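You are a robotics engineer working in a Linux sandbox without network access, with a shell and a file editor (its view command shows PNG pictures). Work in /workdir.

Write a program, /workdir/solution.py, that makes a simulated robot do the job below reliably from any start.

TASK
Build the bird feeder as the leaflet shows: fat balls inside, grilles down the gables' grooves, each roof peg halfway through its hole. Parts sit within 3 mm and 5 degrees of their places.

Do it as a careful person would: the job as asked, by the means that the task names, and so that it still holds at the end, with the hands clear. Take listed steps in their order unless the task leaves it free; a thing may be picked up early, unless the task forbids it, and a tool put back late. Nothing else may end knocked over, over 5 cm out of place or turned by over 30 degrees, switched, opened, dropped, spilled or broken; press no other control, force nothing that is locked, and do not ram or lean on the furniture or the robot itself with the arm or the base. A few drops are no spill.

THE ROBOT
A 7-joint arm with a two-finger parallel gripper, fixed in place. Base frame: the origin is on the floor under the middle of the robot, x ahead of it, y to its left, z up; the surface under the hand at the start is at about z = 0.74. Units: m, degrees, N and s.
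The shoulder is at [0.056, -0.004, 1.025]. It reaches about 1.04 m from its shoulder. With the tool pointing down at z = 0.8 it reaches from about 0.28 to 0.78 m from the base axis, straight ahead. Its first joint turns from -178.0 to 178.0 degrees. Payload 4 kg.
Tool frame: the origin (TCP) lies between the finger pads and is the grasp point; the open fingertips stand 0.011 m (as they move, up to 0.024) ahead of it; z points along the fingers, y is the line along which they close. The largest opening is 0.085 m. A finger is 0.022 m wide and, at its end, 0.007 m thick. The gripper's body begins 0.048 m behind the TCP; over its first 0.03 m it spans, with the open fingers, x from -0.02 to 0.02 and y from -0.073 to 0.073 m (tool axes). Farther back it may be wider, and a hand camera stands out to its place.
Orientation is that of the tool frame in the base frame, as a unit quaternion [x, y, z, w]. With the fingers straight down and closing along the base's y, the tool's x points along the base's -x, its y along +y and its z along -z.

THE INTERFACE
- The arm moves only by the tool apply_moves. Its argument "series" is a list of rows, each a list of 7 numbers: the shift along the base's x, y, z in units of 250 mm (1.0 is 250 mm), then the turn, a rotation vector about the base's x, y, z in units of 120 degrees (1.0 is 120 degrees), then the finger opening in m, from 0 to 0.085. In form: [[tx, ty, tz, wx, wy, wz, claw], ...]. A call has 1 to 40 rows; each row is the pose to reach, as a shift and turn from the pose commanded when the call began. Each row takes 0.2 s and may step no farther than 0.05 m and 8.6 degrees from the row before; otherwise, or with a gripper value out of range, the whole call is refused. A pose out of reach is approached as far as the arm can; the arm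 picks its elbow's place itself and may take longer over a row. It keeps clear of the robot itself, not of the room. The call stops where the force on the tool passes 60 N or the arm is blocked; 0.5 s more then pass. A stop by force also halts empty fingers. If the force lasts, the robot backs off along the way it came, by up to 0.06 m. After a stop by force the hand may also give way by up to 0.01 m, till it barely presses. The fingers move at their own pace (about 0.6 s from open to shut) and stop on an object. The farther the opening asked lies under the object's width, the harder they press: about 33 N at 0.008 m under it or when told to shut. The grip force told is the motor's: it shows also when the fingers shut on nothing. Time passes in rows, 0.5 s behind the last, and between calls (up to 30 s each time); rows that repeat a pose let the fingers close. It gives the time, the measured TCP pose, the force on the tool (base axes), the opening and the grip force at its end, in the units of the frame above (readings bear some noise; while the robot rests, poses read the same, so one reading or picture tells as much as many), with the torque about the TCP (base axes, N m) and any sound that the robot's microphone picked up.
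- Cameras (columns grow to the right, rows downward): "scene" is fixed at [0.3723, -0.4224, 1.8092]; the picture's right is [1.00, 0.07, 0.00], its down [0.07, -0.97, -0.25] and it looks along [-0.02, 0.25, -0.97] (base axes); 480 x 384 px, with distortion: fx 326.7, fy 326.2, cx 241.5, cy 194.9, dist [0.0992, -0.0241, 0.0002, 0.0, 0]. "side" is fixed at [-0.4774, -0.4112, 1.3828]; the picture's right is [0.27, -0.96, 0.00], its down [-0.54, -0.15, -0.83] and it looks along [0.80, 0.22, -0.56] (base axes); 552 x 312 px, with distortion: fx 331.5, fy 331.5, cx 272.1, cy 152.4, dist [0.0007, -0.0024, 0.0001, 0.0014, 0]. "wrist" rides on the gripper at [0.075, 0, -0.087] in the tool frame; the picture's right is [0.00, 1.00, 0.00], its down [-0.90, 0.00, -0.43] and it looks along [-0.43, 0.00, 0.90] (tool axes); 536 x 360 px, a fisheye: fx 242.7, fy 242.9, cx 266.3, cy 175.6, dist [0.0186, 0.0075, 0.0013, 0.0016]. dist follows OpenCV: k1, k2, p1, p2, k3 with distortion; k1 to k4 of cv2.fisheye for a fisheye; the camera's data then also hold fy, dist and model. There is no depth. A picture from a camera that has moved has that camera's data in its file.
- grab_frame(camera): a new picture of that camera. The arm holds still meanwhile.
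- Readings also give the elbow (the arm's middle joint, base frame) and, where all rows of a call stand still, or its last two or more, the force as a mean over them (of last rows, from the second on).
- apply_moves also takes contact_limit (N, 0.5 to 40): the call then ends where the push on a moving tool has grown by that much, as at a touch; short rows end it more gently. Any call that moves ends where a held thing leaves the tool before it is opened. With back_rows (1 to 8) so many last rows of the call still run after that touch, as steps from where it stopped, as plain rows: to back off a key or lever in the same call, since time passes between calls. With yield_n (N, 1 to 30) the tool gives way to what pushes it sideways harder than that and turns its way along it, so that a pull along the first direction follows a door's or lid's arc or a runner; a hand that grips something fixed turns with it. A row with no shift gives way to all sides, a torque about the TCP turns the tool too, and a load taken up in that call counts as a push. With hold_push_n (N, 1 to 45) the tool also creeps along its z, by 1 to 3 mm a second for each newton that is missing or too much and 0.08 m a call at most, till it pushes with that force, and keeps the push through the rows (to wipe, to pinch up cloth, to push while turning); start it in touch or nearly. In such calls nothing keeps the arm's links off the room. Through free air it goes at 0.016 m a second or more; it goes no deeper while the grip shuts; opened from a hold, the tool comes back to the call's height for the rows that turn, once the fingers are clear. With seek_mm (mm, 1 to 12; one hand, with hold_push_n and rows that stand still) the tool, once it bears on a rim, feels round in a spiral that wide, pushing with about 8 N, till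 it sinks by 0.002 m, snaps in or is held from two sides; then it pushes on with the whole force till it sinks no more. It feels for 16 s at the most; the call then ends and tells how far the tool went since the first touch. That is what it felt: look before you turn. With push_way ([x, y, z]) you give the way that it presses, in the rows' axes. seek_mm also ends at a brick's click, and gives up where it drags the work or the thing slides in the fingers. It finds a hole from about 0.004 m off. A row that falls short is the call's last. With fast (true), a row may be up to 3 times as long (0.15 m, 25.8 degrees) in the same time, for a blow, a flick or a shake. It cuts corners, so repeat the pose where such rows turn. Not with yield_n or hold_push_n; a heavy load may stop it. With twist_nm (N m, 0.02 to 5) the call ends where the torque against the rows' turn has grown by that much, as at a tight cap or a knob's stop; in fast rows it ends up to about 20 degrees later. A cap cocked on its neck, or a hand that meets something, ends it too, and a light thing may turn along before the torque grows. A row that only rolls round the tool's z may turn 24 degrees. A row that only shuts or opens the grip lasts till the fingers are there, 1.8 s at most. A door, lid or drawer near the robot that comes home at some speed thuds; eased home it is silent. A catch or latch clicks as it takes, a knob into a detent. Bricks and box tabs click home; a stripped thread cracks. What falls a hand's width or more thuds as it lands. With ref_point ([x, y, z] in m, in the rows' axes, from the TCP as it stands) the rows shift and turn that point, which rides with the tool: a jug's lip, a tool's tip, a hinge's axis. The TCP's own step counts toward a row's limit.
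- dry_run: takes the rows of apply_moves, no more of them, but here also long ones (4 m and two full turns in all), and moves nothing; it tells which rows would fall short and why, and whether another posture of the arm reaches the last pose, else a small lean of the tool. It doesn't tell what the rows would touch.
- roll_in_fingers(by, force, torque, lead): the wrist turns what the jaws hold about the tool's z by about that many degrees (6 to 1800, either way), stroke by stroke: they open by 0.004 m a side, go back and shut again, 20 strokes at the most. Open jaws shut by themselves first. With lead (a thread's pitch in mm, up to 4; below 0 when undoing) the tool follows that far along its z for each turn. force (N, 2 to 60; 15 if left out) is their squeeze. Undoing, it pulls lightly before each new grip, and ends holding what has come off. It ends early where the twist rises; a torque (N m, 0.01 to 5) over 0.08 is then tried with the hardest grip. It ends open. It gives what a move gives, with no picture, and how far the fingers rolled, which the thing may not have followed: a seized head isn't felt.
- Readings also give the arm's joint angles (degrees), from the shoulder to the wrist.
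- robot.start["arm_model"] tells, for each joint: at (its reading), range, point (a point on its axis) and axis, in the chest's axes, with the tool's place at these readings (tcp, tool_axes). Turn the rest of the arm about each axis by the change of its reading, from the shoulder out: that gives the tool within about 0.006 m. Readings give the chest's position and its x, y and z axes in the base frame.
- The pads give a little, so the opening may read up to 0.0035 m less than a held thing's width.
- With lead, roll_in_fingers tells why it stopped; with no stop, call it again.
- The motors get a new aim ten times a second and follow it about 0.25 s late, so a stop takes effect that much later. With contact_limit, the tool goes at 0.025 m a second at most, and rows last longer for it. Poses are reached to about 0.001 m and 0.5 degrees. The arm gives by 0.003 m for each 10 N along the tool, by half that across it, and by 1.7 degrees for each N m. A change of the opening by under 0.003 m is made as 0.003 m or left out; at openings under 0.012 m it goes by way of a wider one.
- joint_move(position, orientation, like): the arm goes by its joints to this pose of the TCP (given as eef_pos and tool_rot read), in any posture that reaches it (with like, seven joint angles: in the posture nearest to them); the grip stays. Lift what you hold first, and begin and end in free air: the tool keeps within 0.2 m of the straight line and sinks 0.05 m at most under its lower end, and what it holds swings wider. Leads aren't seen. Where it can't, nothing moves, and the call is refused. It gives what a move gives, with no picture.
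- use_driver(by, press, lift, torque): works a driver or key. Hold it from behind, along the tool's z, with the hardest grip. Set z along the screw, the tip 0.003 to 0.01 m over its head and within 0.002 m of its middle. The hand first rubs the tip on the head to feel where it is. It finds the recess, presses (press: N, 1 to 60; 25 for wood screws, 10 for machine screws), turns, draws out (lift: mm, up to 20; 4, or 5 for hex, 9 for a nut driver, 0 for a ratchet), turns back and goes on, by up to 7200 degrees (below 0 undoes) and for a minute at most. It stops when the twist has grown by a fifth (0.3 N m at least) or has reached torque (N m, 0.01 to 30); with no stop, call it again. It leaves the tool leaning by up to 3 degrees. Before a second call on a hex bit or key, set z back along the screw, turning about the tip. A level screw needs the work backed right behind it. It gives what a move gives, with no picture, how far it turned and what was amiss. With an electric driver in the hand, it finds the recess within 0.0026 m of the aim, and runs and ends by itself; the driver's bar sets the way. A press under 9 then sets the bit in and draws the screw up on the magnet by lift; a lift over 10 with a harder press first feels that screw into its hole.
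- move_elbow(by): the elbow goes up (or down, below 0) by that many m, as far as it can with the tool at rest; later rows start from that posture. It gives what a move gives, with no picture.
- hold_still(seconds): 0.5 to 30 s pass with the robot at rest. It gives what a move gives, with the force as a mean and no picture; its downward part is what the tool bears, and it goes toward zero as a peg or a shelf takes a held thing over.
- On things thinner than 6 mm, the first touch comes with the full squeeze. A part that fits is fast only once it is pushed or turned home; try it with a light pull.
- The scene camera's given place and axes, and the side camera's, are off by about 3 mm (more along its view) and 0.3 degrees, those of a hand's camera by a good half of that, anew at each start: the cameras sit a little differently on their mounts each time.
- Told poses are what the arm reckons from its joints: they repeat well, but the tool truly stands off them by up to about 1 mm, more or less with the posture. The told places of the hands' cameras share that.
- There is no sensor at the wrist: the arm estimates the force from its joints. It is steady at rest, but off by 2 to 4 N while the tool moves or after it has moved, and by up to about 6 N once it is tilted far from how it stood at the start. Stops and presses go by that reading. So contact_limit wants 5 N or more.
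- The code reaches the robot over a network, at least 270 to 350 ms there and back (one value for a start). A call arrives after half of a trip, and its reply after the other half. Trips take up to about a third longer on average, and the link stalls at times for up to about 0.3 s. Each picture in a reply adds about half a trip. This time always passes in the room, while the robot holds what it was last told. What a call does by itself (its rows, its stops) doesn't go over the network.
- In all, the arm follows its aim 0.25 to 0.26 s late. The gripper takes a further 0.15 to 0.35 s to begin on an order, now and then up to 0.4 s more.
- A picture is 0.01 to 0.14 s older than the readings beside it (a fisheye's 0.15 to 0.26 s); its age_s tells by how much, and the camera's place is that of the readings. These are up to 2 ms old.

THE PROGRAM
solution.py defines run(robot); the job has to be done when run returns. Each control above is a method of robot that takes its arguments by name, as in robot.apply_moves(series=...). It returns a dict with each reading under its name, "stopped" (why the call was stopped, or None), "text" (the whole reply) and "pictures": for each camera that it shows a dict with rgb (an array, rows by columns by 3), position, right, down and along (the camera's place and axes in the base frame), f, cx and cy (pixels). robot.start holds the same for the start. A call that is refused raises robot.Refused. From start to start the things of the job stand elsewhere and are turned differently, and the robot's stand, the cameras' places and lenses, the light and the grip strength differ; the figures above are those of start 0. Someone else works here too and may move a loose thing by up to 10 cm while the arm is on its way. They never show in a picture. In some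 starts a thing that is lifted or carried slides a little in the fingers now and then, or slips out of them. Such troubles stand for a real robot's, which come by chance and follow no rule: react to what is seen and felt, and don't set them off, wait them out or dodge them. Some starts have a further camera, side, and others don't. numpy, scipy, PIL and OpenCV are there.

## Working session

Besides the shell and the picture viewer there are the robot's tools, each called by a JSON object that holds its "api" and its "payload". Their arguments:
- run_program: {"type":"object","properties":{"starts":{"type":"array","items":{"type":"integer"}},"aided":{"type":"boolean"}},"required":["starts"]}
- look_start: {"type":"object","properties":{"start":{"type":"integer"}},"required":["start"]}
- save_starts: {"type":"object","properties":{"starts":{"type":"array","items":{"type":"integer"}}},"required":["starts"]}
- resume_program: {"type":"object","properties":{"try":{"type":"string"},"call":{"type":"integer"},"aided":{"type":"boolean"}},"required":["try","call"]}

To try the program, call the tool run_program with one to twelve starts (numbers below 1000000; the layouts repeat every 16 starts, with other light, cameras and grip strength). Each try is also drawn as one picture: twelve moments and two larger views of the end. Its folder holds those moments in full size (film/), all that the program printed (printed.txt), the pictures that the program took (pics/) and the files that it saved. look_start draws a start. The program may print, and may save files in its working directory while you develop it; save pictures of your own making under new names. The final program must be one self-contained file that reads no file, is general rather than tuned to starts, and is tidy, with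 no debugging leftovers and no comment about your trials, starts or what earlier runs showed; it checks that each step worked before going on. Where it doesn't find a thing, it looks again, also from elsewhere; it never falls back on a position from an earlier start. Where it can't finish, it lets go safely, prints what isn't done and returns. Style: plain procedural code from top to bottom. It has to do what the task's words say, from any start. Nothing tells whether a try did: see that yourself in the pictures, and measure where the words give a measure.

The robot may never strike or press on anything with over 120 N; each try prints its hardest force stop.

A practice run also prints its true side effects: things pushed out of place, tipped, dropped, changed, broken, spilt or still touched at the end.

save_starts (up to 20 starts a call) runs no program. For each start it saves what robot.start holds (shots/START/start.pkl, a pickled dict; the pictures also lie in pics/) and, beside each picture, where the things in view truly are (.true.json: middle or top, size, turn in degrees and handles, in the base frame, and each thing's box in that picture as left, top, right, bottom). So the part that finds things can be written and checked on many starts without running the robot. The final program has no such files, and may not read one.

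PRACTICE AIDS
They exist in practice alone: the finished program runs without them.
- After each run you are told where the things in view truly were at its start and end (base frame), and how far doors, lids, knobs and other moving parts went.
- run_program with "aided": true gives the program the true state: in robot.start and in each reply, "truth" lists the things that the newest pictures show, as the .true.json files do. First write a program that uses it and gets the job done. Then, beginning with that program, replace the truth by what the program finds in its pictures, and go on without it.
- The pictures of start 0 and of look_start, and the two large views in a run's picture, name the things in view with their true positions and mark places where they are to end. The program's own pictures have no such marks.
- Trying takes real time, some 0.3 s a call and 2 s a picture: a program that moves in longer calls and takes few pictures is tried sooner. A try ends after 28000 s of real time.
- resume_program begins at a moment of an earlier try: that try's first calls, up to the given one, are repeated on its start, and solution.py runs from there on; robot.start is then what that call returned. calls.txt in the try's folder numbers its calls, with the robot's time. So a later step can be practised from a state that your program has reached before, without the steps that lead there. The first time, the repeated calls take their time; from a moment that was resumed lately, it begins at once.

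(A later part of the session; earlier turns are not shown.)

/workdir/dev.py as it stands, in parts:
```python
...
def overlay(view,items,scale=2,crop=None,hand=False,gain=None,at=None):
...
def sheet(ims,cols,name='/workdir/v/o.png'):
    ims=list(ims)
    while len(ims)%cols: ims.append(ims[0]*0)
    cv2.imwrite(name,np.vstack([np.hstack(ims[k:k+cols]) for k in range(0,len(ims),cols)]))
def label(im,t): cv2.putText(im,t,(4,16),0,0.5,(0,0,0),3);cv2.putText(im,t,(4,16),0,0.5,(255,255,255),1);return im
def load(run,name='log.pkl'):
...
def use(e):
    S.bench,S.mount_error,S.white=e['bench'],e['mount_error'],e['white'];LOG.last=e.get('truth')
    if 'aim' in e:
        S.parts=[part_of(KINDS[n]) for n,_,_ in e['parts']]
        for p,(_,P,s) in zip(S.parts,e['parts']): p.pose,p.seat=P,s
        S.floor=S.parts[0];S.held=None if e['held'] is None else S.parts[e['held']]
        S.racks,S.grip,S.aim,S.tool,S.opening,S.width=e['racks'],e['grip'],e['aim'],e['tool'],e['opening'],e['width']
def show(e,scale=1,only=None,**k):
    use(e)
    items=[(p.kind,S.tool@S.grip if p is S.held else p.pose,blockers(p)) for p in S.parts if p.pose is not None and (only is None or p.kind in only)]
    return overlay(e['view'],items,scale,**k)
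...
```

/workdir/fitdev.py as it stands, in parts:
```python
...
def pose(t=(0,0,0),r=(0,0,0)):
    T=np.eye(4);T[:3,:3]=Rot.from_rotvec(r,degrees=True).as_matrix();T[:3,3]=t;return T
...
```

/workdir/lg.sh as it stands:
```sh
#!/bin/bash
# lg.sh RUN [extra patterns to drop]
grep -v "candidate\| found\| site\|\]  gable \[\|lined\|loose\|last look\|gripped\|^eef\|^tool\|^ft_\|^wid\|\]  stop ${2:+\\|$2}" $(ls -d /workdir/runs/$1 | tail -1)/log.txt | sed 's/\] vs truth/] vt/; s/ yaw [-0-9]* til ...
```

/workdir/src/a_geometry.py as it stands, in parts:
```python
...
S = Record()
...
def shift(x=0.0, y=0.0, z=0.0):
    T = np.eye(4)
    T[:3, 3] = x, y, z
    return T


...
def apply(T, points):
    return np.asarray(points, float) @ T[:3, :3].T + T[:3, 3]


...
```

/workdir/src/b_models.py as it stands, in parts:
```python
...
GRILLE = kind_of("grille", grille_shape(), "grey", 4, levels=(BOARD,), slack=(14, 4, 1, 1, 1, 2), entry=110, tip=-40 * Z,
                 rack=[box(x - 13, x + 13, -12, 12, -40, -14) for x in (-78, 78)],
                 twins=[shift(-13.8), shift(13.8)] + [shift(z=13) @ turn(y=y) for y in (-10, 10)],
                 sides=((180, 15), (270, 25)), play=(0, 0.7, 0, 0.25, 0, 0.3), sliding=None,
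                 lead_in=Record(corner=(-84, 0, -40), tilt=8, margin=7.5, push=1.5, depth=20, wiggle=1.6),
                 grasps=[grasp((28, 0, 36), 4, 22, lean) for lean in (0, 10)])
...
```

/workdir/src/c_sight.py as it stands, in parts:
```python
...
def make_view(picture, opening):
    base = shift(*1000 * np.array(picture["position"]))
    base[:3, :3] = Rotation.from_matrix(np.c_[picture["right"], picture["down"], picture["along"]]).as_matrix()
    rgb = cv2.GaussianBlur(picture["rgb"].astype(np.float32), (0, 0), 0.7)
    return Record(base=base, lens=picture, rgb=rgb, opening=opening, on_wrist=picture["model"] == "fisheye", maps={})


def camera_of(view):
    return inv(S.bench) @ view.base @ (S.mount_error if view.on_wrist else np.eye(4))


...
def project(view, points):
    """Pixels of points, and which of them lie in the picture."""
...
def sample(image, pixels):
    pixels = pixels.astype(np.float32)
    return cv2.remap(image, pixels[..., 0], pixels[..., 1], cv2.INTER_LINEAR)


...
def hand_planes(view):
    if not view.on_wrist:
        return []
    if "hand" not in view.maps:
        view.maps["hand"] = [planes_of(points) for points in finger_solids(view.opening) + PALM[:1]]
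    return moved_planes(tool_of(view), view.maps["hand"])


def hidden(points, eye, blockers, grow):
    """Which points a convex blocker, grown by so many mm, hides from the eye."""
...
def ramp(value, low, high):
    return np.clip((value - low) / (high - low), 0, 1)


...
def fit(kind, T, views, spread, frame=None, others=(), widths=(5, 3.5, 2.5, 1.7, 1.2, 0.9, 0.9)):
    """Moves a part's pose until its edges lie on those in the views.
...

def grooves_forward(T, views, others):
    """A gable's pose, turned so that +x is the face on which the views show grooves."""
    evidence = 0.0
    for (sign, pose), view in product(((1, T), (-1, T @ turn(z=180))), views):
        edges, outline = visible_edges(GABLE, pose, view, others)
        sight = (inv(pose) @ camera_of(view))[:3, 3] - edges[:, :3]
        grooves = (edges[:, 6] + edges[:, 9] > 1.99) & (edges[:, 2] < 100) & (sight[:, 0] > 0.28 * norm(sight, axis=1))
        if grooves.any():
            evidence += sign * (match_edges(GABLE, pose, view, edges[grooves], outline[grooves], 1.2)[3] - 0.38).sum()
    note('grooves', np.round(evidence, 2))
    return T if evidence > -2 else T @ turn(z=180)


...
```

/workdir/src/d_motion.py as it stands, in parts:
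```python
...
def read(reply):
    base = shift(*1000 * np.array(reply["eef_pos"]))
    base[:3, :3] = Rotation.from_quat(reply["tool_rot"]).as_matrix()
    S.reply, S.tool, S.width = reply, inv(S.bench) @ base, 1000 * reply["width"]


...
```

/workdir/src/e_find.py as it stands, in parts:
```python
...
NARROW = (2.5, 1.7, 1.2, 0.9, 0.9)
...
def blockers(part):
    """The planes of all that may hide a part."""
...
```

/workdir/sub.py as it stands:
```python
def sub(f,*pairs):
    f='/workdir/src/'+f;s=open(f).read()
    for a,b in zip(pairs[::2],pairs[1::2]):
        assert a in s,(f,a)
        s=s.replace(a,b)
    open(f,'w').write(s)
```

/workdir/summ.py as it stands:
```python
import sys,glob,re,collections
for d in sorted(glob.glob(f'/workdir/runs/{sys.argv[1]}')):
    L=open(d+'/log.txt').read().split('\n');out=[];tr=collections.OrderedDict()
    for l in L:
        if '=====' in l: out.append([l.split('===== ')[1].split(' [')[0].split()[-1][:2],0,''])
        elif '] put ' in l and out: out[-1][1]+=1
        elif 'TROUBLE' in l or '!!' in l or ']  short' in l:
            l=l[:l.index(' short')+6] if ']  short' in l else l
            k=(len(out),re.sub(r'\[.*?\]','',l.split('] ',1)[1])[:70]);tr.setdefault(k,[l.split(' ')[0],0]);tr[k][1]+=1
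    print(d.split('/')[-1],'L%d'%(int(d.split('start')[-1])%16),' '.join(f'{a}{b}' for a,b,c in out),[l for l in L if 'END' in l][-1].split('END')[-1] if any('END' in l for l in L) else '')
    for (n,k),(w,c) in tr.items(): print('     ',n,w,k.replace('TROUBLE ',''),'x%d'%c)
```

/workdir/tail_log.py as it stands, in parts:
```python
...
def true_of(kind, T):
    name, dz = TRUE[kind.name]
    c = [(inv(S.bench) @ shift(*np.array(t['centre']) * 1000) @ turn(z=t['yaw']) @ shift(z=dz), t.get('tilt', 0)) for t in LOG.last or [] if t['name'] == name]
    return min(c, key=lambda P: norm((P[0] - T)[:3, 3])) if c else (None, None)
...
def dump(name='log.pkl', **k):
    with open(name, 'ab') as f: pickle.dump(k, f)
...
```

```bash
cd /workdir; python summ.py '022*'; grep -c "joints" runs/022*/log.txt | tr '\n' ' '; ./lg.sh 022_start327 | tail -60
```

```text
022_start320 L0 ga1 ga3 ba1 ba1 ba1 pe1 pe1 cu1 cu1 gr1 gr1 ro2 pe3 pe1 pe0 pe0  real 1478 cpu 145 clock 1098.7
      8 [245/71] the sunflower seed cup isn't where it was x1
022_start322 L2 ga4 ga2 ba1 ba1 ba1 pe1 pe1 cu1 cu1 gr8 gr1 ro3 pe1 pe1 pe0 pe0  real 1840 cpu 142 clock 1474.2
      10 [339/93]  short x7
      10 [431/116] the grille doesn't go in x1
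      12 [560/139]  short x1
022_start323 L3 ga1 ga2 ba1 ba1 ba1 pe1 pe1 cu1 cu1 gr1 gr1 ro1 pe1 pe1 pe0 pe0  real 1406 cpu 140 clock 1052.7
022_start324 L4 ga7 ga3 ba1 ba1 ba1 pe1 pe1 cu1 cu1 gr1 gr1 ro1 pe1 pe1 pe0 pe0  real 1419 cpu 140 clock 1049.9
022_start326 L6 ga6 ga2 ba1 ba1 ba1 pe1 pe1 cu1 cu1 gr1 gr1 ro1 pe1 pe1 pe0 pe0  real 1442 cpu 138 clock 1115.6
022_start327 L7 ga6 ga2 ba1 ba1 ba2 pe1 pe1 cu1 cu1 gr1 gr0  real 1337 cpu 160 clock 1067.6
      11 [375/100]  !! stopped in row 7: the held thing left the tool; the commanded pose x1
      11 [375/100]  short x1
      11 [375/100] stopped in row 7: the held thing left the tool; the commanded  x1
      11 [388/105] the grille isn't where it was x4
      11 [418/116] the fingers missed the grille x5
022_start329 L9 ga1 ga2 ba1 ba1 ba1 pe1 pe1 cu1 cu1 gr1 gr1 ro1 pe1 pe1 pe0 pe0  real 1362 cpu 140 clock 995.2
022_start331 L11 ga3 ga1 ba1 ba1 ba1 pe1 pe1 cu1 cu1 gr2 gr1 ro1 pe3 pe3 pe0 pe0 pe0  real 1643 cpu 147 clock 1265.1
      1 [39/16]  !! stopped in row 6: the held thing left the tool; the commanded pose x1
      1 [39/16]  short x1
      1 [39/16] stopped in row 6: the held thing left the tool; the commanded  x1
      10 [332/93]  !! stopped in row 6: the held thing left the tool; the commanded pose x1
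      10 [332/93]  short x1
      10 [332/93] stopped in row 6: the held thing left the tool; the commanded  x1
022_start332 L12 ga1 ga1 ba1 ba2 ba1 pe1 pe1 cu1 cu1 gr1 gr1 ro5 pe1 pe1 pe0 pe0  real 1491 cpu 146 clock 1100.6
      8 [248/73] no free way x1
      8 [255/76] the sunflower seed cup has moved x1
022_start333 L13 ga2 ga2 ba1 ba1 ba1 pe1 pe1 cu1 cu1 gr1 gr1 ro2 pe1 pe1 pe0 pe0 pe0  real 1423 cpu 146 clock 1144.7
      8 [251/71] the sunflower seed cup isn't where it was x1
022_start334 L14 ga1 ga1 ba1 ba1 ba1 pe1 pe3 cu1 cu1 gr1 gr1 ro1 pe3 pe1 pe0 pe0  real 1456 cpu 137 clock 1095.3
      4 [139/43]  short x2
022_start335 L15 ga1 ga1 ba1 ba1 ba1 pe2 pe2 cu6 cu1 gr1 gr1 ro1 pe1 pe2 pe0 pe0  real 1485 cpu 132 clock 1153.1
runs/022_start320/log.txt:0 runs/022_start322/log.txt:8 runs/022_start323/log.txt:1 runs/022_start324/log.txt:1 runs/022_start326/log.txt:0 runs/022_start327/log.txt:0 runs/022_start329/log.txt:1 runs/022_start331/log.txt:2 runs/022_start332/log.txt:0 runs/022_start333/log.txt:0 runs/022_start334/log.txt:3 runs/022_start335/log.txt:0 [275/72] ===== sunflower seed cup [-132. 0. 5.] call 275 real 913 cpu 115 clock 557.7
[279/74] located sunflower seed cup [-296.63 -213.1 -8.9 -0.  0.  -0.05] 0.72 0.75 vs truth [-0.9 -0. 0.1] t 0
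[279/74] plan 31.3 [228. 25.01 0.] 56
[288/76] grip [-0. -0.06 0.04 0.02 -0.04 -0.01] 0.65 [-0.67 -0.16 0.82 0.24 -0.53 -0.08] 0.62 vs truth [1.3 -0.6 0.2] t 0
[290/77] grip [0.02 -0.14 0.05 0. -0.02 0.] 0.57 [-0.75 -0.19 1. 0.17 -0.46 0.34] 0.52 vs truth [1. -0.3 -0.4] t 0
[293/78] grip [0.09 -0.08 0.04 0.02 -0. -0.01] 0.61 [1.59 -0.08 -1.6 0.15 0.59 -0.35] 0.55 vs truth [1.2 -0.6 -0.4] t 0
[294/78] put 0 -4.02 [0.66 -0.35 -4.01] [-0.11 -0.05 -0.01] [0.6, 1.3, 1.1] False False
[302/80] located sunflower seed cup [-131.4  2.04 5.19 0.03 -0.  -0.26] 0.69 0.62 vs truth [-0.7 -0.5 0.2] t 0
[302/80] FITTED sunflower seed cup 0.9 0.0 TRUE [-130.7 2.6 5.] t 0 floor [2.2 2. 0.]
[302/80] ===== peanut cup [132. 0. 5.] call 302 real 963 cpu 119 clock 615.4
[306/82] located peanut cup [-57.43 -239.1 -14.94 23.64 0.37 2.04] 0.7 0.65 vs truth [-0.6 -0.9 0.1] t 25
[306/82] plan 22.3 [275.79 1.42 1.7] 56
[315/84] grip [-0.21 -0.39 -0.08 0. -0. 0.] 0.6 [-1.89 0.05 2.53 -0.91 0.55 0.36] 0.63 vs truth [-1.5 0.7 0.1] t 2
[317/85] grip [-0.21 -0.11 -0.07 -0.02 0.01 0.01] 0.6 [-1.65 0.04 2.17 -0.57 0.69 0.6] 0.64 vs truth [-1.4 0.4 0.5] t 2
[320/86] grip [-0.1 -0.15 -0.07 -0. 0.08 0.] 0.6 [0.93 0.29 -0.78 -0.68 2.01 0.24] 0.64 vs truth [-1.5 -0.6 -0.1] t 2
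[321/86] put 0 -3.05 [0.32 0.46 -3.05] [-0.07 -0.03 0.23] [-1.1, -0.6, -0.2] False False
[329/88] located peanut cup [133.42 1.3 5.16 0.03 -0. -0.35] 0.7 0.72 vs truth [-0.3 -0.1 0.2] t 0
[329/88] FITTED peanut cup 0.3 0.0 TRUE [133.7 1.4 5.] t 0 floor [2.2 2. 0.]
[329/88] ===== grille [0. 31. 40.] call 329 real 1013 cpu 124 clock 673.8
[334/90] located grille [-273.14 -32.54 15.59 0.01 0.01 -0.15] 0.63 0.66 vs truth [-0.9 -0.4 -0.4] t 0
[334/90] plan 3.6 [359.85 -0.01 0.01] 20
[343/92]  swing 0.0 0000000000000000589999999999998520000000
[343/92]  swung [0.54 0. -0.19 0. 0. 0.] vt [-0. -0.2 0.] t 0
[345/93] grip [-0. -0.09 -0. 0.09 -0. -0.] 0.49 [-0. -0.09 -0. 0.09 -0. -0.] 0 vs truth [-0.3 -0.6 -0.2] t 0
[347/94] grip [-0. -0.25 -0. 0.13 -0. 0.1] 0.61 [-0. -0.25 -0. 0.13 -0. 0.1] 0 vs truth [-0.3 -0.9 -0.4] t 0
[354/95]  swing 2.0 0000000000000000000069999999999999999998
[357/95] put 0 -0.36 [0.4 0.37 -0.3] [-0.11 -0.13 -0.17] [-0.5, 0.7, 4.0] False False
[364/97] located grille [-0.37 31.77 39.74 0.04 -0.02 -0.36] 0.61 0.75 vs truth [-2. -0.6 -0.3] t 0
[364/97] FITTED grille 2.1 0.1 TRUE [1.7 32.4 40.] t 0 floor [2.2 2. 0.]
[364/97]  splay 1.5 ['vs truth [-1.4 -0.6 0.1] t 0', 'vs truth [-0.5 -0.2 0.6] t 0']
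[364/97] ===== grille [0. -31. 40.] call 364 real 1085 cpu 127 clock 756.1
[368/99] located grille [-273.35 -87.49 15.65 0.01 0.  -0.32] 0.62 0.63 vs truth [-0.8 -0.2 -0.4] t 0
[368/99] plan 3.6 [359.68 -0.  0.01] 20
[375/100]  !! stopped in row 7: the held thing left the tool; the commanded pose is now the measured one [] [0.0, 0.9, 0.2]
[375/100]  short [-143.79 -98.07 -88.8  0.05 0.23 -0.05] [-35.31 1.03 253.1] [359.82 0.02 0.04] [-8.5, 22.3, 19.6, 100.3, -8.8, 58.7, 76.3] [-179.1 -9
[375/100] TROUBLE stopped in row 7: the held thing left the tool; the commanded pose is now the measured one
[388/105] located grille [-248.42 -142.39 16.72 -0.02 -0.05 12.68] 0.32 0.4 vs truth [-19.7 -39.3 20.7] t 90
[388/105] TROUBLE the grille isn't where it was
[399/110] located grille [-165.58 -49.93 16.81 -0.02 -0.01 90.67] 0.3 0.29 vs truth [63.2 53.1 20.8] t 90
[399/110] TROUBLE the grille isn't where it was
[410/115] located grille [-166.41 -14.6 15.65 -0.04 0.03 90.52] 0.39 0.38 vs truth [62.4 88.4 19.7] t 90
[410/115] plan 4.9 [270.52 0.05 0.01] 20
[418/116] TROUBLE the fingers missed the grille
[423/118] located grille [-170.  -9.9 15.17 -5.71 -2.91 90.29] 0.44 0.4 vs truth [58.8 93.1 19.2] t 90
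[423/118] plan 7.4 [450.37 -1.8 -5.48] 20
[432/119] TROUBLE the fingers missed the grille
[438/121] located grille [-172. -40.31 15.84 6.04 -7.24 -88.96] 0.38 0.35 vs truth [56.8 62.7 19.8] t 90
[438/121] plan 31.5 [270.86 0.83 8.47] 20
[446/122] TROUBLE the fingers missed the grille
[451/124] located grille [-165.72 -29.6 15.77 -0.  -0.  90.97] 0.41 0.37 vs truth [63. 73.4 19.8] t 90
[451/124] plan 33.9 [450.97 -0. -0.] 20
[461/125] TROUBLE the fingers missed the grille
[467/127] located grille [-170.08 -5.81 14.49 3.14 -5.08 -89.98] 0.42 0.35 vs truth [58.7 97.2 18.5] t 90
[467/127] plan 57.8 [269.49 11.2 5.27] 20
[475/128] TROUBLE the fingers missed the grille
[480/130] located grille [-169.07 -23.04 15.48 -0.02 -0.  91.6] 0.34 0.29 vs truth [59.7 80. 19.5] t 90
[480/130] TROUBLE the grille isn't where it was
[491/135] located grille [-231.05 -69.19 15.06 -0.03 0.  12.18] 0.36 0.41 vs truth [-2.3 33.9 19.1] t 90
[491/135] TROUBLE the grille isn't where it was
[493/135] END real 1337 cpu 160 clock 1067.6
```

```bash
cd /workdir && for f in runs/01[6-9]*/log.txt runs/02*/log.txt; do awk -v f=$f '/=====/{s=$3" "$4} /gripped/{g=$0} /!!.*held thing left/{print f, s, substr($0,1,40), "| prev:", substr(g,1,30)}' $f; done | sed 's/runs.//; s/.log.txt//'; grep -h "\]  short" runs/022*/log.txt | cut -c1-330; grep -h "no way \[" runs/022*/log.txt;  grep -h "\]  joints" runs/022*/log.txt | cut -c1-150
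```

```text
016_start209 grille [0. [353/96]  !! stopped in row 6: the held  | prev: [351/96] gripped 4.0 19.8 [-0.
017_start208 grille [0. [1035/138]  !! stopped in row 9: the hel | prev: [837/126] gripped 4.2 19.1 [0.
017_start210 sunflower seed [243/72]  !! stopped in row 6: the held  | prev: [242/72] gripped 39.6 33.5 [-0
017_start214 roof [0. [469/122]  !! stopped in row 5: the held | prev: [383/104] gripped 18.0 31.3 [0
017_start215 grille [0. [809/123]  !! stopped in row 16: the hel | prev: [798/123] gripped 5.3 18.9 [0.
017_start223 roof [0. [558/128]  !! stopped in row 5: the held | prev: [419/112] gripped 18.0 29.1 [0
022_start327 grille [0. [375/100]  !! stopped in row 7: the held | prev: [373/100] gripped 3.5 40.1 [-0
022_start331 gable [-88. [39/16]  !! stopped in row 6: the held t | prev: [38/16] gripped 24.1 24.2 [0.5
022_start331 grille [0. [332/93]  !! stopped in row 6: the held  | prev: [331/93] gripped 3.6 23.6 [0.2
[339/93]  short [5.22 -0.02 0.47 0.07 0.26 -0.2] [-30.48 29.99 169.23] [359.85 12.52 0.03] [38.6, 39.2, 28.9, 73.8, -6.2, 73.9, 76.8] [-25.26 29.96 169.7] [359.64 12.26 0.1] ce: 33.9 joint angles: [38.6, 39.2, 28.9, 73.8, -6.2, 73.9, 76.8] elbow: [0.2732, 0.1619, 1.3491] joints allow a turn about the tool's z of: [290.0, -130.0]
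[353/97]  short [4.17 0.26 1. -0.05 -0.23 -0.2] [-30.92 30.21 109.9] [359.84 12.27 -0.09] [38.6, 43.2, 28.3, 78.2, -7.7, 66.3, 76.6] [-26.76 30.47 110.9] [359.64 12.5 -0.14] gles: [38.6, 43.2, 28.3, 78.2, -7.7, 66.3, 76.6] elbow: [0.2901, 0.1761, 1.3289] joints allow a turn about the tool's z of: [290.0, -140.0] chest position: 
[354/97]  short [-4.08 -0.4 -1.28 0.08 0.08 0.01] [-26.78 30.38 188.78] [359.64 12.5 -0.14] [39.1, 38.9, 29.6, 71.0, -6.3, 77.4, 76.7] [-30.86 29.98 187.5] [359.64 12.42 -0.06] rce: 34.4 joint angles: [39.1, 38.9, 29.6, 71.0, -6.3, 77.4, 76.7] elbow: [0.271, 0.1628, 1.3499] joints allow a turn about the tool's z of: [290.0, -120
[366/101]  short [4.13 0.42 0.61 -0.23 -0.07 -0.17] [-30.89 29.75 109.59] [359.79 12.27 -0.07] [38.7, 43.2, 28.6, 78.3, -8.1, 66.3, 77.0] [-26.76 30.17 110.2] [359.64 12.34 -0.31] .4 joint angles: [38.7, 43.2, 28.6, 78.3, -8.1, 66.3, 77.0] elbow: [0.2899, 0.177, 1.3289] joints allow a turn about the tool's z of: [290.0, -140.0] 
[368/101]  short [-3.98 -0.2 -0.99 -0.02 0. 0.16] [-26.78 30.08 192.49] [359.64 12.34 -0.31] [39.1, 38.7, 29.8, 70.6, -6.4, 78.1, 77.1] [-30.76 29.88 191.5] [359.81 12.34 -0.32] rce: 34.2 joint angles: [39.1, 38.7, 29.8, 70.6, -6.4, 78.1, 77.1] elbow: [0.2701, 0.1621, 1.351] joints allow a turn about the tool's z of: [290.0, -11
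[413/112]  short [3.73 1.39 -0.36 0.25 0.14 -0.18] [-27.8 27.67 205.86] [359.82 1.52 -0.01] [31.6, 33.6, 25.5, 74.4, -12.8, 74.9, 83.3] [-24.06 29.06 205.5] [359.64 1.38 0.25] ce: 34.3 joint angles: [31.6, 33.6, 25.5, 74.4, -12.8, 74.9, 83.3] elbow: [0.264, 0.1182, 1.3741] joints allow a turn about the tool's z of: [290.0, -140.
[456/116]  short [4.5 1.02 -0.39 0.01 -0.49 -0.35] [-291.27 -34.88 117.49] [359.67 -0. -0.01] [49.5, 47.7, 14.0, 62.6, -10.5, 71.2, 53.1] [-286.77 -33.86 117.1] [359.32 0.49 0.] ce: 34.7 joint angles: [49.5, 47.7, 14.0, 62.6, -10.5, 71.2, 53.1] elbow: [0.2667, 0.2339, 1.307] joints allow a turn about the tool's z of: [250.0, -15
[560/139]  short [3.68 1.54 2.42 0.32 -0.38 -0.15] [-3.64 -1.67 176.78] [359.96 0.03 -0.07] [24.2, 29.3, 14.7, 85.2, -7.3, 66.4, 81.6] [0.04 -0.12 179.2] [359.81 0.41 0.24] joint angles: [24.2, 29.3, 14.7, 85.2, -7.3, 66.4, 81.6] elbow: [0.2508, 0.0799, 1.391] joints allow a turn about the tool's z of: [300.0, -150.0] chest posi
[375/100]  short [-143.79 -98.07 -88.8  0.05 0.23 -0.05] [-35.31 1.03 253.1] [359.82 0.02 0.04] [-8.5, 22.3, 19.6, 100.3, -8.8, 58.7, 76.3] [-179.1 -97.04 164.3] [359.77 -0.21 0.09] ow a turn about the tool's z of: [310.0, -170.0] chest position: [-0.0, 0.0, 1.0247] chest axes: [[1.0, 0.0001, 0.0001], [-0.0001, 1.0, 0.0001], [-0
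[39/16]  short [-0.06 0.01 0.64 0.1 0.05 0.04] [-228.88 59.62 168.26] [180.07 -0.13 0.02] [67.4, 48.1, 59.9, 71.2, -40.5, 82.0, -101.4] [-228.94 59.63 168.9] [180.11 -0.08 -0.08] .289, 1.3019] joints allow a turn about the tool's z of: [80.0, -330.0] chest position: [0.0, 0.0, 1.025] chest axes: [[1.0, 0.0, 0.0], [0.0, 1.0, 0.0]
[332/93]  short [0.22 -0.04 0.99 -0.04 0.32 -0.21] [-300.24 -35.67 89.21] [360. -0.01 0.04] [30.8, 47.5, -38.8, 79.6, 30.9, 63.4, 15.6] [-300.02 -35.71 90.2] [359.79 -0.32 -0.] 518, 1.3121] joints allow a turn about the tool's z of: [250.0, -180.0] chest position: [0.0, 0.0, 1.025] chest axes: [[1.0, 0.0, 0.0], [0.0, 1.0, 0.0], 
[139/43]  short [-0.97 1.01 3.77 -0.05 0.19 0.13] [-46.42 0.25 28.03] [344.91 -11.98 -11.9] [-28.8, 47.6, 9.9, 83.5, -27.5, 58.7, 82.3] [-47.39 1.26 31.8] [345.05 -12.15 -11.99] int angles: [-28.8, 47.6, 9.9, 83.5, -27.5, 58.7, 82.3] elbow: [0.3299, -0.155, 1.3082] joints allow a turn about the tool's z of: [280.0, -160.0] chest
[142/43]  short [0.54 -1.16 -3.92 -0.06 -0.1 0.01] [-35.91 7.8 74.82] [345.05 -12.15 -11.99] [-29.7, 44.7, 10.6, 80.9, -25.8, 64.3, 81.0] [-35.37 6.64 70.9] [345.05 -12.04 -12.02] e: 0.0 joint angles: [-29.7, 44.7, 10.6, 80.9, -25.8, 64.3, 81.0] elbow: [0.3153, -0.1517, 1.323] joints allow a turn about the tool's z of: [280.0, -
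[248/73]  no way [-361.2 -142.78 71.59] [180. 15. -0.] [-342.72 -167.5 51.6] [456. 25. 0.] True True 27.143284022248466 19.37698657726071
[1/0]  joints [-62.5, 20.7, -63.2, 97.1, 19.0, 74.0, 175.5] [-294.09 -331.14 237.5] [495. -0. 0.]
[1/0]  joints [-71.9, 42.9, -84.1, 86.1, 42.5, 88.8, 168.9] [-244.8 -380.56 301.7] [495. -0. 0.]
[1/0]  joints [24.8, 8.2, 14.9, 101.5, -2.4, 70.4, 170.7] [-300. -279.5 306.4] [449.89 -0.11 0.11]
[1/0]  joints [-75.5, 35.5, -83.0, 93.8, 35.6, 82.9, 168.9] [-240.63 -333.54 256.5] [494.89 -0.  0.]
```

```bash
cd /workdir && cat slides.py; python slides.py '022*' 2>&1 | tail -30
```

```text
"""truth-based slides: the held part's true middle in the tool frame, per picture"""
exec(open('dev.py').read())
for d in sorted(glob.glob(f'/workdir/runs/{sys.argv[1]}')):
    E=[]
    with open(d+'/log.pkl','rb') as f:
        while True:
            try: E.append(pickle.load(f))
            except EOFError: break
    prev=None
    for i,e in enumerate(E):
        if e['held'] is None: prev=None; continue
        use(e);k=S.held.kind;P,t=true_of(k,S.tool@S.grip)
        if P is None: continue
        name,dz=TRUE[k.name];mid=P[:3,3]-dz*Z
        rel=apply(inv(S.tool),mid);est=apply(S.grip,-dz*Z)
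        ref=est if prev is None else prev
        if norm(rel-ref)>3.5: print(d[-8:],i,e['call'],k.name,'first' if prev is None else 'later',(rel-ref).round(1),'tilt',t)
        prev=rel
start322 88 325 grille first [13.   0.  -1.5] tilt 0
start322 105 387 grille later [-6.   0.3 -3.7] tilt 23
start324 41 169 fat ball first [ 0.7 -0.1  3.5] tilt 17
start324 99 370 grille later [ 1.6 -0.4  4.2] tilt 2
start324 107 404 roof first [-0.3 -0.6  6. ] tilt 0
start326 49 202 fat ball first [-3.7 -0.3  3.4] tilt 160
start326 98 393 grille first [ 1.5 -0.5  3.9] tilt 3
start327 49 191 fat ball first [-5.2  0.   2.9] tilt 17
start331 30 107 gable first [-0.   0.8 14.4] tilt 0
start331 85 303 peanut cup first [3.4 0.1 2.7] tilt 4
start331 99 354 grille first [0.8 0.1 3.4] tilt 2
```

```bash
cd /workdir && awk -F'[][/]' '$2>=315 && $2<=470' runs/022_start322/log.txt | grep -v " site\|\]  gable \[" | cut -c1-175
```

```text
[316/87]  loose [-261. -35.77 15.08 0.28 0.17 -0.39] 0.64 plain 0.63
[316/87] located grille [-260.88 -35.87 15.18 0.01 0.  -0.38] 0.63 0.74 vs truth [12.8 0. -0.8] yaw -0 tilt 0
[316/87] plan 3.6 [359.62 -0.  0.01] 20
[319/88] last look [-0.45 0.02 -0.05 -0.03 0. 0.04] 0.77 vs truth [12.3 0.1 -0.9] yaw -0 tilt 0
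[322/88] gripped 3.6 34.6 [0.05 -0.33 -1.31 -0.01 0. 0.02]
[325/89]  swing 11.75 0000000000000000000000000000000000000000
[325/89]  swung [6.37 0. 6.42 0. 11.75 0.] vs truth [6.5 -0.1 -6.6] yaw 180 tilt 0
[327/90]  swing 0.75 0000000000000000046899999999999998864345
[327/90]  swung [6.82 0. 6.7 0. 12.5 -0.] vs truth [7.5 0.2 -4.6] yaw 180 tilt 11
[329/91] grip [0. -0.17 -0. 0. -0. 0.19] 0.57 [0. -0.17 -0. 0. -0. 0.19] 0 vs truth [6.9 0.1 -4.9] yaw 180 tilt 13
[331/92] grip [0. -0.2 -0. 0.01 -0. 0.18] 0.57 [0. -0.2 -0. 0.01 -0. 0.18] 0 vs truth [6.8 0.2 -4.9] yaw 180 tilt 13
[332/92]  lined [-6.47 -0.06 124.46] [0.02 -0.1 0.19]
[336/93]  swing -0.5 0000000000000015889999999999999999999998
[338/93]  stop stopped in row 9: the of 9 limit 9 [0.7, -1.7, 0.8] [0.11, 0.03, 0.1]
[338/93] put 0 12.29 [5.11 0.14 12.06] [0.06 0.43 -0.12] [0.7, -1.7, 0.8] False False
[339/93]  short [5.22 -0.02 0.47 0.07 0.26 -0.2] [-30.48 29.99 169.23] [359.85 12.52 0.03] [38.6, 39.2, 28.9, 73.8, -6.2, 73.9, 76.8] [-25.26 29.96 169.7] [359.64 12.26 0.1] c
[341/94]  swing -0.25 0000000000000014789999999999999999998754
[341/94]  swung [6.67 0. 6.61 0. 12.25 -0.] vs truth [7.1 -0.1 -4.3] yaw 180 tilt 12
[343/95] grip [0. -0.12 -0. 0.01 0. 0.15] 0.54 [0. -0.12 -0. 0.01 0. 0.15] 0 vs truth [7.1 0.2 -5.] yaw 180 tilt 12
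[345/96] grip [-0. -0.21 0. -0.13 0. 0.15] 0.57 [-0. -0.21 0. -0.13 0. 0.15] 0 vs truth [6.8 -0. -4.7] yaw 180 tilt 12
[348/96]  lined [-6.78 -0.14 123.56] [0.08 -0.27 -0.12]
[352/97]  swing -0.25 0000000000000001789999999999999999999999
[353/97]  short [4.17 0.26 1. -0.05 -0.23 -0.2] [-30.92 30.21 109.9] [359.84 12.27 -0.09] [38.6, 43.2, 28.3, 78.2, -7.7, 66.3, 76.6] [-26.76 30.47 110.9] [359.64 12.5 -0.14] g
[353/97] put 1 32.22 [4.37 -0.19 32.35] [-0.05 -0.23 -0.2] [-1.6, -6.5, 3.4] False False
[354/97]  short [-4.08 -0.4 -1.28 0.08 0.08 0.01] [-26.78 30.38 188.78] [359.64 12.5 -0.14] [39.1, 38.9, 29.6, 71.0, -6.3, 77.4, 76.7] [-30.86 29.98 187.5] [359.64 12.42 -0.06
[356/98]  swing 0.0 0000000000000001689999999999999999988765
[356/98]  swung [6.67 0. 6.61 0. 12.25 -0.] vs truth [6.9 -0.3 -4.8] yaw -180 tilt 12
[358/99] grip [0. -0.1 -0. -0.02 -0. 0.15] 0.56 [0. -0.1 -0. -0.02 -0. 0.15] 0 vs truth [6.5 -0.1 -5.1] yaw 180 tilt 12
[360/100] grip [-0. -0.13 0. -0.11 0. 0.11] 0.57 [-0. -0.13 0. -0.11 0. 0.11] 0 vs truth [6.2 0.2 -5.5] yaw 180 tilt 12
[361/100]  lined [-6.58 -0.2 123.61] [-0.19 0.13 0.08]
[365/101]  swing -0.25 0000000000000013889999999999999999999999
[366/101]  short [4.13 0.42 0.61 -0.23 -0.07 -0.17] [-30.89 29.75 109.59] [359.79 12.27 -0.07] [38.7, 43.2, 28.6, 78.3, -8.1, 66.3, 77.0] [-26.76 30.17 110.2] [359.64 12.34 -0
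[366/101] put 2 31.71 [4.23 0.03 31.75] [-0.23 -0.07 -0.17] [-0.2, -5.6, 1.5] False False
[368/101]  short [-3.98 -0.2 -0.99 -0.02 0. 0.16] [-26.78 30.08 192.49] [359.64 12.34 -0.31] [39.1, 38.7, 29.8, 70.6, -6.4, 78.1, 77.1] [-30.76 29.88 191.5] [359.81 12.34 -0.3
[370/102]  swing 0.25 0000000000000000368999999999999999874335
[370/102]  swung [6.82 0. 6.7 0. 12.5 -0.] vs truth [6.4 0.3 -4.1] yaw -180 tilt 12
[372/103] grip [0. -0.19 -0. 0.04 -0. 0.18] 0.58 [0. -0.19 -0. 0.04 -0. 0.18] 0 vs truth [6.3 -0.2 -4.8] yaw 180 tilt 12
[374/104] grip [0. -0.22 -0. 0. -0. 0.19] 0.59 [0. -0.22 -0. 0. -0. 0.19] 0 vs truth [5.9 -0.2 -4.8] yaw 180 tilt 12
[379/104]  lined [-6.4 0.33 124.51] [0.1 -0.02 0.1]
[383/105]  swing -0.5 0000000000000015999999999999999999999998
[384/105]  stop stopped in row 16: the of 20 limit 9 [0.7, -0.9, -1.0] [-0.1, 0.08, 0.11]
[384/105] put 3 54.57 [0.74 0.76 54.78] [0.52 -0.4 0.16] [0.7, -0.9, -1.0] False False
[387/106]  swing -3.25 0000000002789999999999999999999999987656
[387/106]  swung [4.92 0. 5.45 0. 9.25 -0.] vs truth [3.7 0.3 -7.5] yaw -180 tilt 23
[389/107] grip [-0. -0.1 -0. -0.15 -0. 0.13] 0.53 [-0. -0.1 -0. -0.15 -0. 0.13] 0 vs truth [2.7 0.7 -8.5] yaw 180 tilt 19
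[391/108] grip [-0. -0.12 0. -0.16 -0. 0.11] 0.57 [-0. -0.12 0. -0.16 -0. 0.11] 0 vs truth [3.1 0.8 -8.6] yaw 180 tilt 19
[396/108]  lined [-6.95 -0.85 122.89] [0.42 0.13 0.22]
[400/109]  swing 0.25 0000000000000000388999999999999999863100
[402/109]  stop stopped in row 8: the of 9 limit 9 [0.7, -1.3, 0.5] [-0.03, 0.06, 0.06]
[402/109] put 4 17.21 [3.79 0.25 17.03] [0.3 0.34 -0.23] [0.7, -1.3, 0.5] False False
[406/110]  swing 0.25 0000000000000000378999999999999999999987
[406/110]  swung [5.06 0. 5.55 0. 9.5 0.] vs truth [2.8 -0.1 -8.5] yaw 180 tilt 19
[408/111] grip [-0. -0.22 -0. -0.04 -0. 0.17] 0.54 [-0. -0.22 -0. -0.04 -0. 0.17] 0 vs truth [2.5 -0.4 -8.5] yaw -179 tilt 20
[410/112] grip [-0. -0.22 -0. -0.06 -0. 0.18] 0.57 [-0. -0.22 -0. -0.06 -0. 0.18] 0 vs truth [2.6 -0.1 -8.5] yaw -179 tilt 20
[413/112]  short [3.73 1.39 -0.36 0.25 0.14 -0.18] [-27.8 27.67 205.86] [359.82 1.52 -0.01] [31.6, 33.6, 25.5, 74.4, -12.8, 74.9, 83.3] [-24.06 29.06 205.5] [359.64 1.38 0.25]
[413/112]  lined [-6. -0.28 123.29] [0.25 0.14 -0.18]
[413/112] put 5 126.72 [-6. -0.28 123.29] [0.31 8.14 -0.15] [0.2, -0.2, -1.2] True False
[416/113]  swing 0.0 0000000000000001579999999999999975333321
[416/113]  swung [5.06 0. 5.55 0. 9.5 0.] vs truth [3.9 -0.2 -8.8] yaw 180 tilt 20
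[418/114] grip [-0. -0.11 0. -0.26 0. 0.17] 0.53 [-0. -0.11 0. -0.26 0. 0.17] 0 vs truth [3.2 0.8 -8.7] yaw 180 tilt 20
[420/115] grip [-0. -0.14 0. -0.17 0. 0.17] 0.56 [-0. -0.14 0. -0.17 0. 0.17] 0 vs truth [2.7 0.2 -8.7] yaw 180 tilt 20
[425/115]  lined [-6.31 0.02 123.43] [-0.13 0.14 0.05]
[429/116]  swing 0.0 0000000000000000589999999999999999998863
[430/116]  stop stopped in row 12: the of 20 limit 9 [-0.4, -2.3, -0.7] [-0.05, -0.14, 0.11]
[430/116] put 6 61.46 [2.25 0.44 61.66] [0.16 -0.38 -0.16] [-0.4, -2.3, -0.7] False False
[431/116] TROUBLE the grille doesn't go in
[435/116]  stop stopped in row 18: the of 20 limit 7 [0.8, 0.7, 0.6] [-0.18, 0.23, 0.07]
[438/116]  stop stopped in row 11: the of 13 limit 7 [1.9, -0.1, 0.3] [-0.06, 0.31, 0.04]
[440/116]  stop stopped in row 18: the of 20 limit 7 [0.5, -0.3, 0.2] [-0.03, 0.18, -0.13]
[442/116]  stop stopped in row 17: the of 20 limit 7 [0.1, -0.3, -0.8] [-0.11, 0.04, 0.1]
[445/116]  stop stopped in row 10: the of 14 limit 7 [0.3, 0.1, -1.1] [0.04, 0.08, 0.04]
[448/116]  stop stopped in row 9: the of 13 limit 7 [0.4, -0.6, -0.5] [-0.09, 0.06, -0.02]
[450/116]  stop stopped in row 16: the of 20 limit 7 [0.0, -0.7, -1.2] [0.05, -0.03, -0.06]
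[452/116]  stop stopped in row 16: the of 20 limit 7 [1.5, -0.5, -0.5] [-0.05, 0.18, 0.05]
[455/116]  stop stopped in row 7: the of 13 limit 7 [1.6, -1.1, -0.4] [-0.06, 0.29, 0.02]
[456/116]  short [4.5 1.02 -0.39 0.01 -0.49 -0.35] [-291.27 -34.88 117.49] [359.67 -0. -0.01] [49.5, 47.7, 14.0, 62.6, -10.5, 71.2, 53.1] [-286.77 -33.86 117.1] [359.32 0.49 0
[458/116]  stop stopped in row 7: the of 13 limit 7 [0.3, -2.0, -1.4] [0.27, 0.12, 0.01]
[461/116]  stop stopped in row 10: the of 14 limit 7 [1.3, 0.9, -0.8] [-0.09, 0.1, -0.07]
[464/116]  stop stopped in row 8: the of 13 limit 7 [1.6, -1.7, -0.3] [-0.23, 0.28, -0.08]
[467/116]  stop stopped in row 10: the of 14 limit 7 [0.0, 0.1, -0.8] [-0.02, 0.08, 0.08]
[470/116]  stop stopped in row 8: the of 13 limit 7 [-0.2, -2.2, -0.7] [-0.04, 0.13, 0.09]
```

```bash
cd /workdir && grep -h "found grille\|located grille" runs/01[67]*/log.txt runs/022*/log.txt | grep -v "tilt [1-9]" | awk '{s=$0; sub(/.*vs truth \[/,"",s); split(s,a," "); x=a[1]+0; k=($2=="found")?"found":"located"; n[k]++; if (x>4||x<-4) {b[k]++; print substr($0,1,130)}} END{for(k in n) print k,n[k],b[k]}'; cat > t_g.py <<'EOF'
from dev import *
E=load('022_start322')
ims=[show(E[i],2,only=[GRILLE],crop=(640,480)) for i in (85,86)]
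S.parts=S.parts
sheet(ims,2)
EOF
python t_g.py
```

```text
[27/13] found grille [-257.94 -37.54 13.46 0.85 -0.2 -0.18] vs truth [16.1 0.3 -2.5] yaw -0 tilt 0
[27/13] found grille [-258.68 -36.22 14.02 0.52 -0.25 0.28] vs truth [16. 0.5 -2.] yaw 0 tilt 0
[27/13] found grille [-266.51 -88.85 15.83 -0.41 -0.12 -0.21] vs truth [7.3 -0.9 -0.2] yaw -0 tilt 0
[27/13] found grille [-263.28 -28.69 16.62 4.69 -0.33 1.68] vs truth [10.5 4.3 0.6] yaw 2 tilt 0
[27/13] found grille [-260.94 -38.51 13.02 0.89 -0.18 0.19] vs truth [15. 0.8 -3.] yaw -0 tilt 0
[27/13] found grille [-258.82 -32.9 13.9  0.96 0.22 0.25] vs truth [14.9 0.7 -2.1] yaw 0 tilt 0
[27/13] found grille [-266.53 -89.5 15.53 -0.44 -0.16 -0.18] vs truth [7.2 -0.9 -0.5] yaw -0 tilt 0
[27/13] found grille [-267.73 -33.73 14.13 0.59 -0.33 0.2] vs truth [6.3 -0. -1.9] yaw -0 tilt 0
[27/13] found grille [-266.96 -91.16 16.25 -0.19 -0.33 -0.52] vs truth [6.9 -0.3 0.2] yaw -0 tilt 0
[316/87] located grille [-260.88 -35.87 15.18 0.01 0.  -0.38] 0.63 0.74 vs truth [12.8 0. -0.8] yaw -0 tilt 0
[27/13] found grille [-265.97 -90.71 15.03 -0.1 -0.19 -0.3] vs truth [6.3 -0.2 -1.] yaw -0 tilt 0
located 110 1
found 73 10
```

View /workdir/v/o.png

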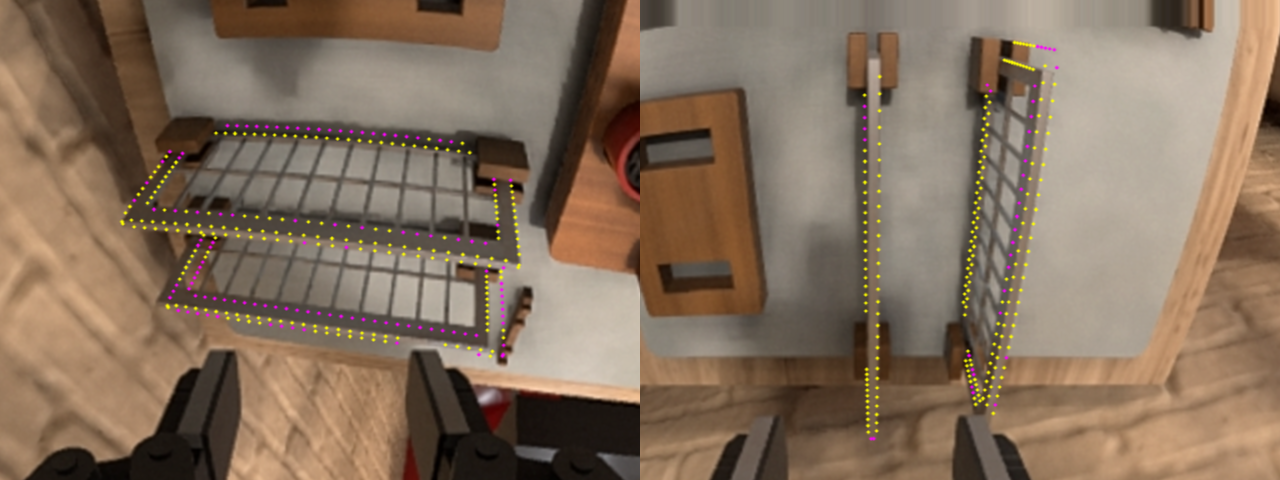

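```bash
cd /workdir && cat > t_gset.py <<'EOF'
from dev import *
import re
out=[]
for d in sorted(glob.glob('runs/01[67]*')+glob.glob('runs/022*')):
    L=open(d+'/log.txt').read().split('\n')
    idx=[int(re.match(r'\[\d+/(\d+)\]',l).group(1)) for l in L if 'located grille' in l and 'tilt 0' in l and float(l.split('located grille [')[1].split()[0])<-200]
    if not idx: continue
    E=[]
    with open(d+'/log.pkl','rb') as f:
        while True:
            try: E.append(pickle.load(f))
            except EOFError: break
    for i in idx[:2]: out.append((d,E[i-2],E[i-1]))
pickle.dump(out,open('grille_set2.pkl','wb'));print(len(out))
EOF
python t_gset.py
python - <<'EOF'
from sub import sub
sub('c_sight.py','''def grooves_forward(''','''def frame_agreement(kind, T, views, others):
    """How well the views show the colour of a grille's top rail on both of its posts. Its bars look much like posts."""
    total, weight = 0.0, 0.01
    for view in views:
        eye = camera_of(view)[:3, 3]
        own_eye = apply(inv(T), eye)
        spots = [(x, 36) for x in range(-50, 51, 10)] + list(product((-81.5, -78.5, 78.5, 81.5), range(-4, 37, 8)))
        points = apply(T, [(x, 2 * np.sign(own_eye[1]), z) for x, z in spots])
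        pixels, inside = project(view, points)
        colours = np.log(sample(view.rgb, pixels[None])[0] + 10)
        alike = ramp(norm(colours - np.median(colours[:11], axis=0), axis=1), 0.45, 0.15)
        square = ramp(abs(own_eye[1]) / norm(own_eye), 0.1, 0.5) * (inside & ~hidden(points, eye, hand_planes(view) + list(others), 0))
        total, weight = total + square[11:] @ alike[11:], weight + square[11:].sum()
    return total / weight


def grooves_forward(''')
EOF
cat > t_g3.py <<'EOF'
from dev import *
D=pickle.load(open('grille_set2.pkl','rb'))
def V(e):
    p=dict(e['pic']);p['rgb']=cv2.imdecode(p['rgb'],1);return make_view(p,e['width'])
R=[]
for d,a,b in D:
    use(b);views=[V(a),V(b)]
    part=min([p for p in S.parts if p.kind is GRILLE and p.seat is None and p.pose is not None],key=lambda p:abs(p.pose[1,3]))
    P=true_of(GRILLE,part.pose)[0]; others=blockers(part)
    P,s=fit(GRILLE,P,views,(1,1,1,.1,.1,1),None,others,NARROW)
    row=[]
    for dx in (-14,-7,0,7,14):
        Q,s=fit(GRILLE,shift(dx)@P,views,(1.5,1.5,1,.1,.1,1),None,others,NARROW)
        row.append((s,frame_agreement(GRILLE,Q,views,others)))
    R.append(row)
R=np.array(R);np.set_printoptions(precision=2)
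for k,name in ((0,'support'),(1,'agree')):
    m=R[:,2,k]/np.delete(R[:,:,k],2,1).max(1);print(name,'true',np.percentile(R[:,2,k],[0,10,50]),'ratio',np.sort(m)[:8],np.median(m))
Q=R[...,0]*R[...,1];print(np.sort(Q[:,2]/np.delete(Q,2,1).max(1))[:8])
EOF
python t_g3.py
```

```text
56
support true [0.55 0.57 0.64] ratio [1.02 1.03 1.03 1.03 1.04 1.04 1.04 1.04] 1.0669940235935693
agree true [0.1  0.16 0.48] ratio [0.39 0.54 0.66 0.67 0.68 0.69 0.7  0.72] 1.6167784865539299
[0.41 0.63 0.69 0.71 0.72 0.77 0.79 0.8 ]
```

```bash
cd /workdir && cat > t_g4.py <<'EOF'
from dev import *
D=pickle.load(open('grille_set2.pkl','rb'))
def V(e):
    p=dict(e['pic']);p['rgb']=cv2.imdecode(p['rgb'],1);return make_view(p,e['width'])
ims=[]
for d,a,b in D[3::7]:
    use(b);views=[V(a),V(b)]
    part=min([p for p in S.parts if p.kind is GRILLE and p.seat is None and p.pose is not None],key=lambda p:abs(p.pose[1,3]))
    P=true_of(GRILLE,part.pose)[0]; others=blockers(part)
    P,s=fit(GRILLE,P,views,(1,1,1,.1,.1,1),None,others,NARROW)
    view=max(views,key=lambda v:abs((inv(P)@camera_of(v))[1,3]))
    im=overlay(view,[],2,crop=(480,240),at=P[:3,3])
    c=project(view,P[None,:3,3])[0][0]*2
    sg=np.sign((inv(P)@camera_of(view))[1,3])
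    spots = [(x, 36) for x in range(-50, 51, 10)] + list(product((-80,80), range(-4, 37, 8)))
    for u in project(view,apply(P,[(x,2*sg,z) for x,z in spots]))[0]: cv2.circle(im,tuple((u*2-c.round()+(240,120)).round().astype(int).tolist()),1,(0,255,255),-1)
    ims.append(label(im,d[5:]+' %.2f'%frame_agreement(GRILLE,P,views,others)))
sheet(ims,2)
EOF
python t_g4.py
```

```text
(no output)
```

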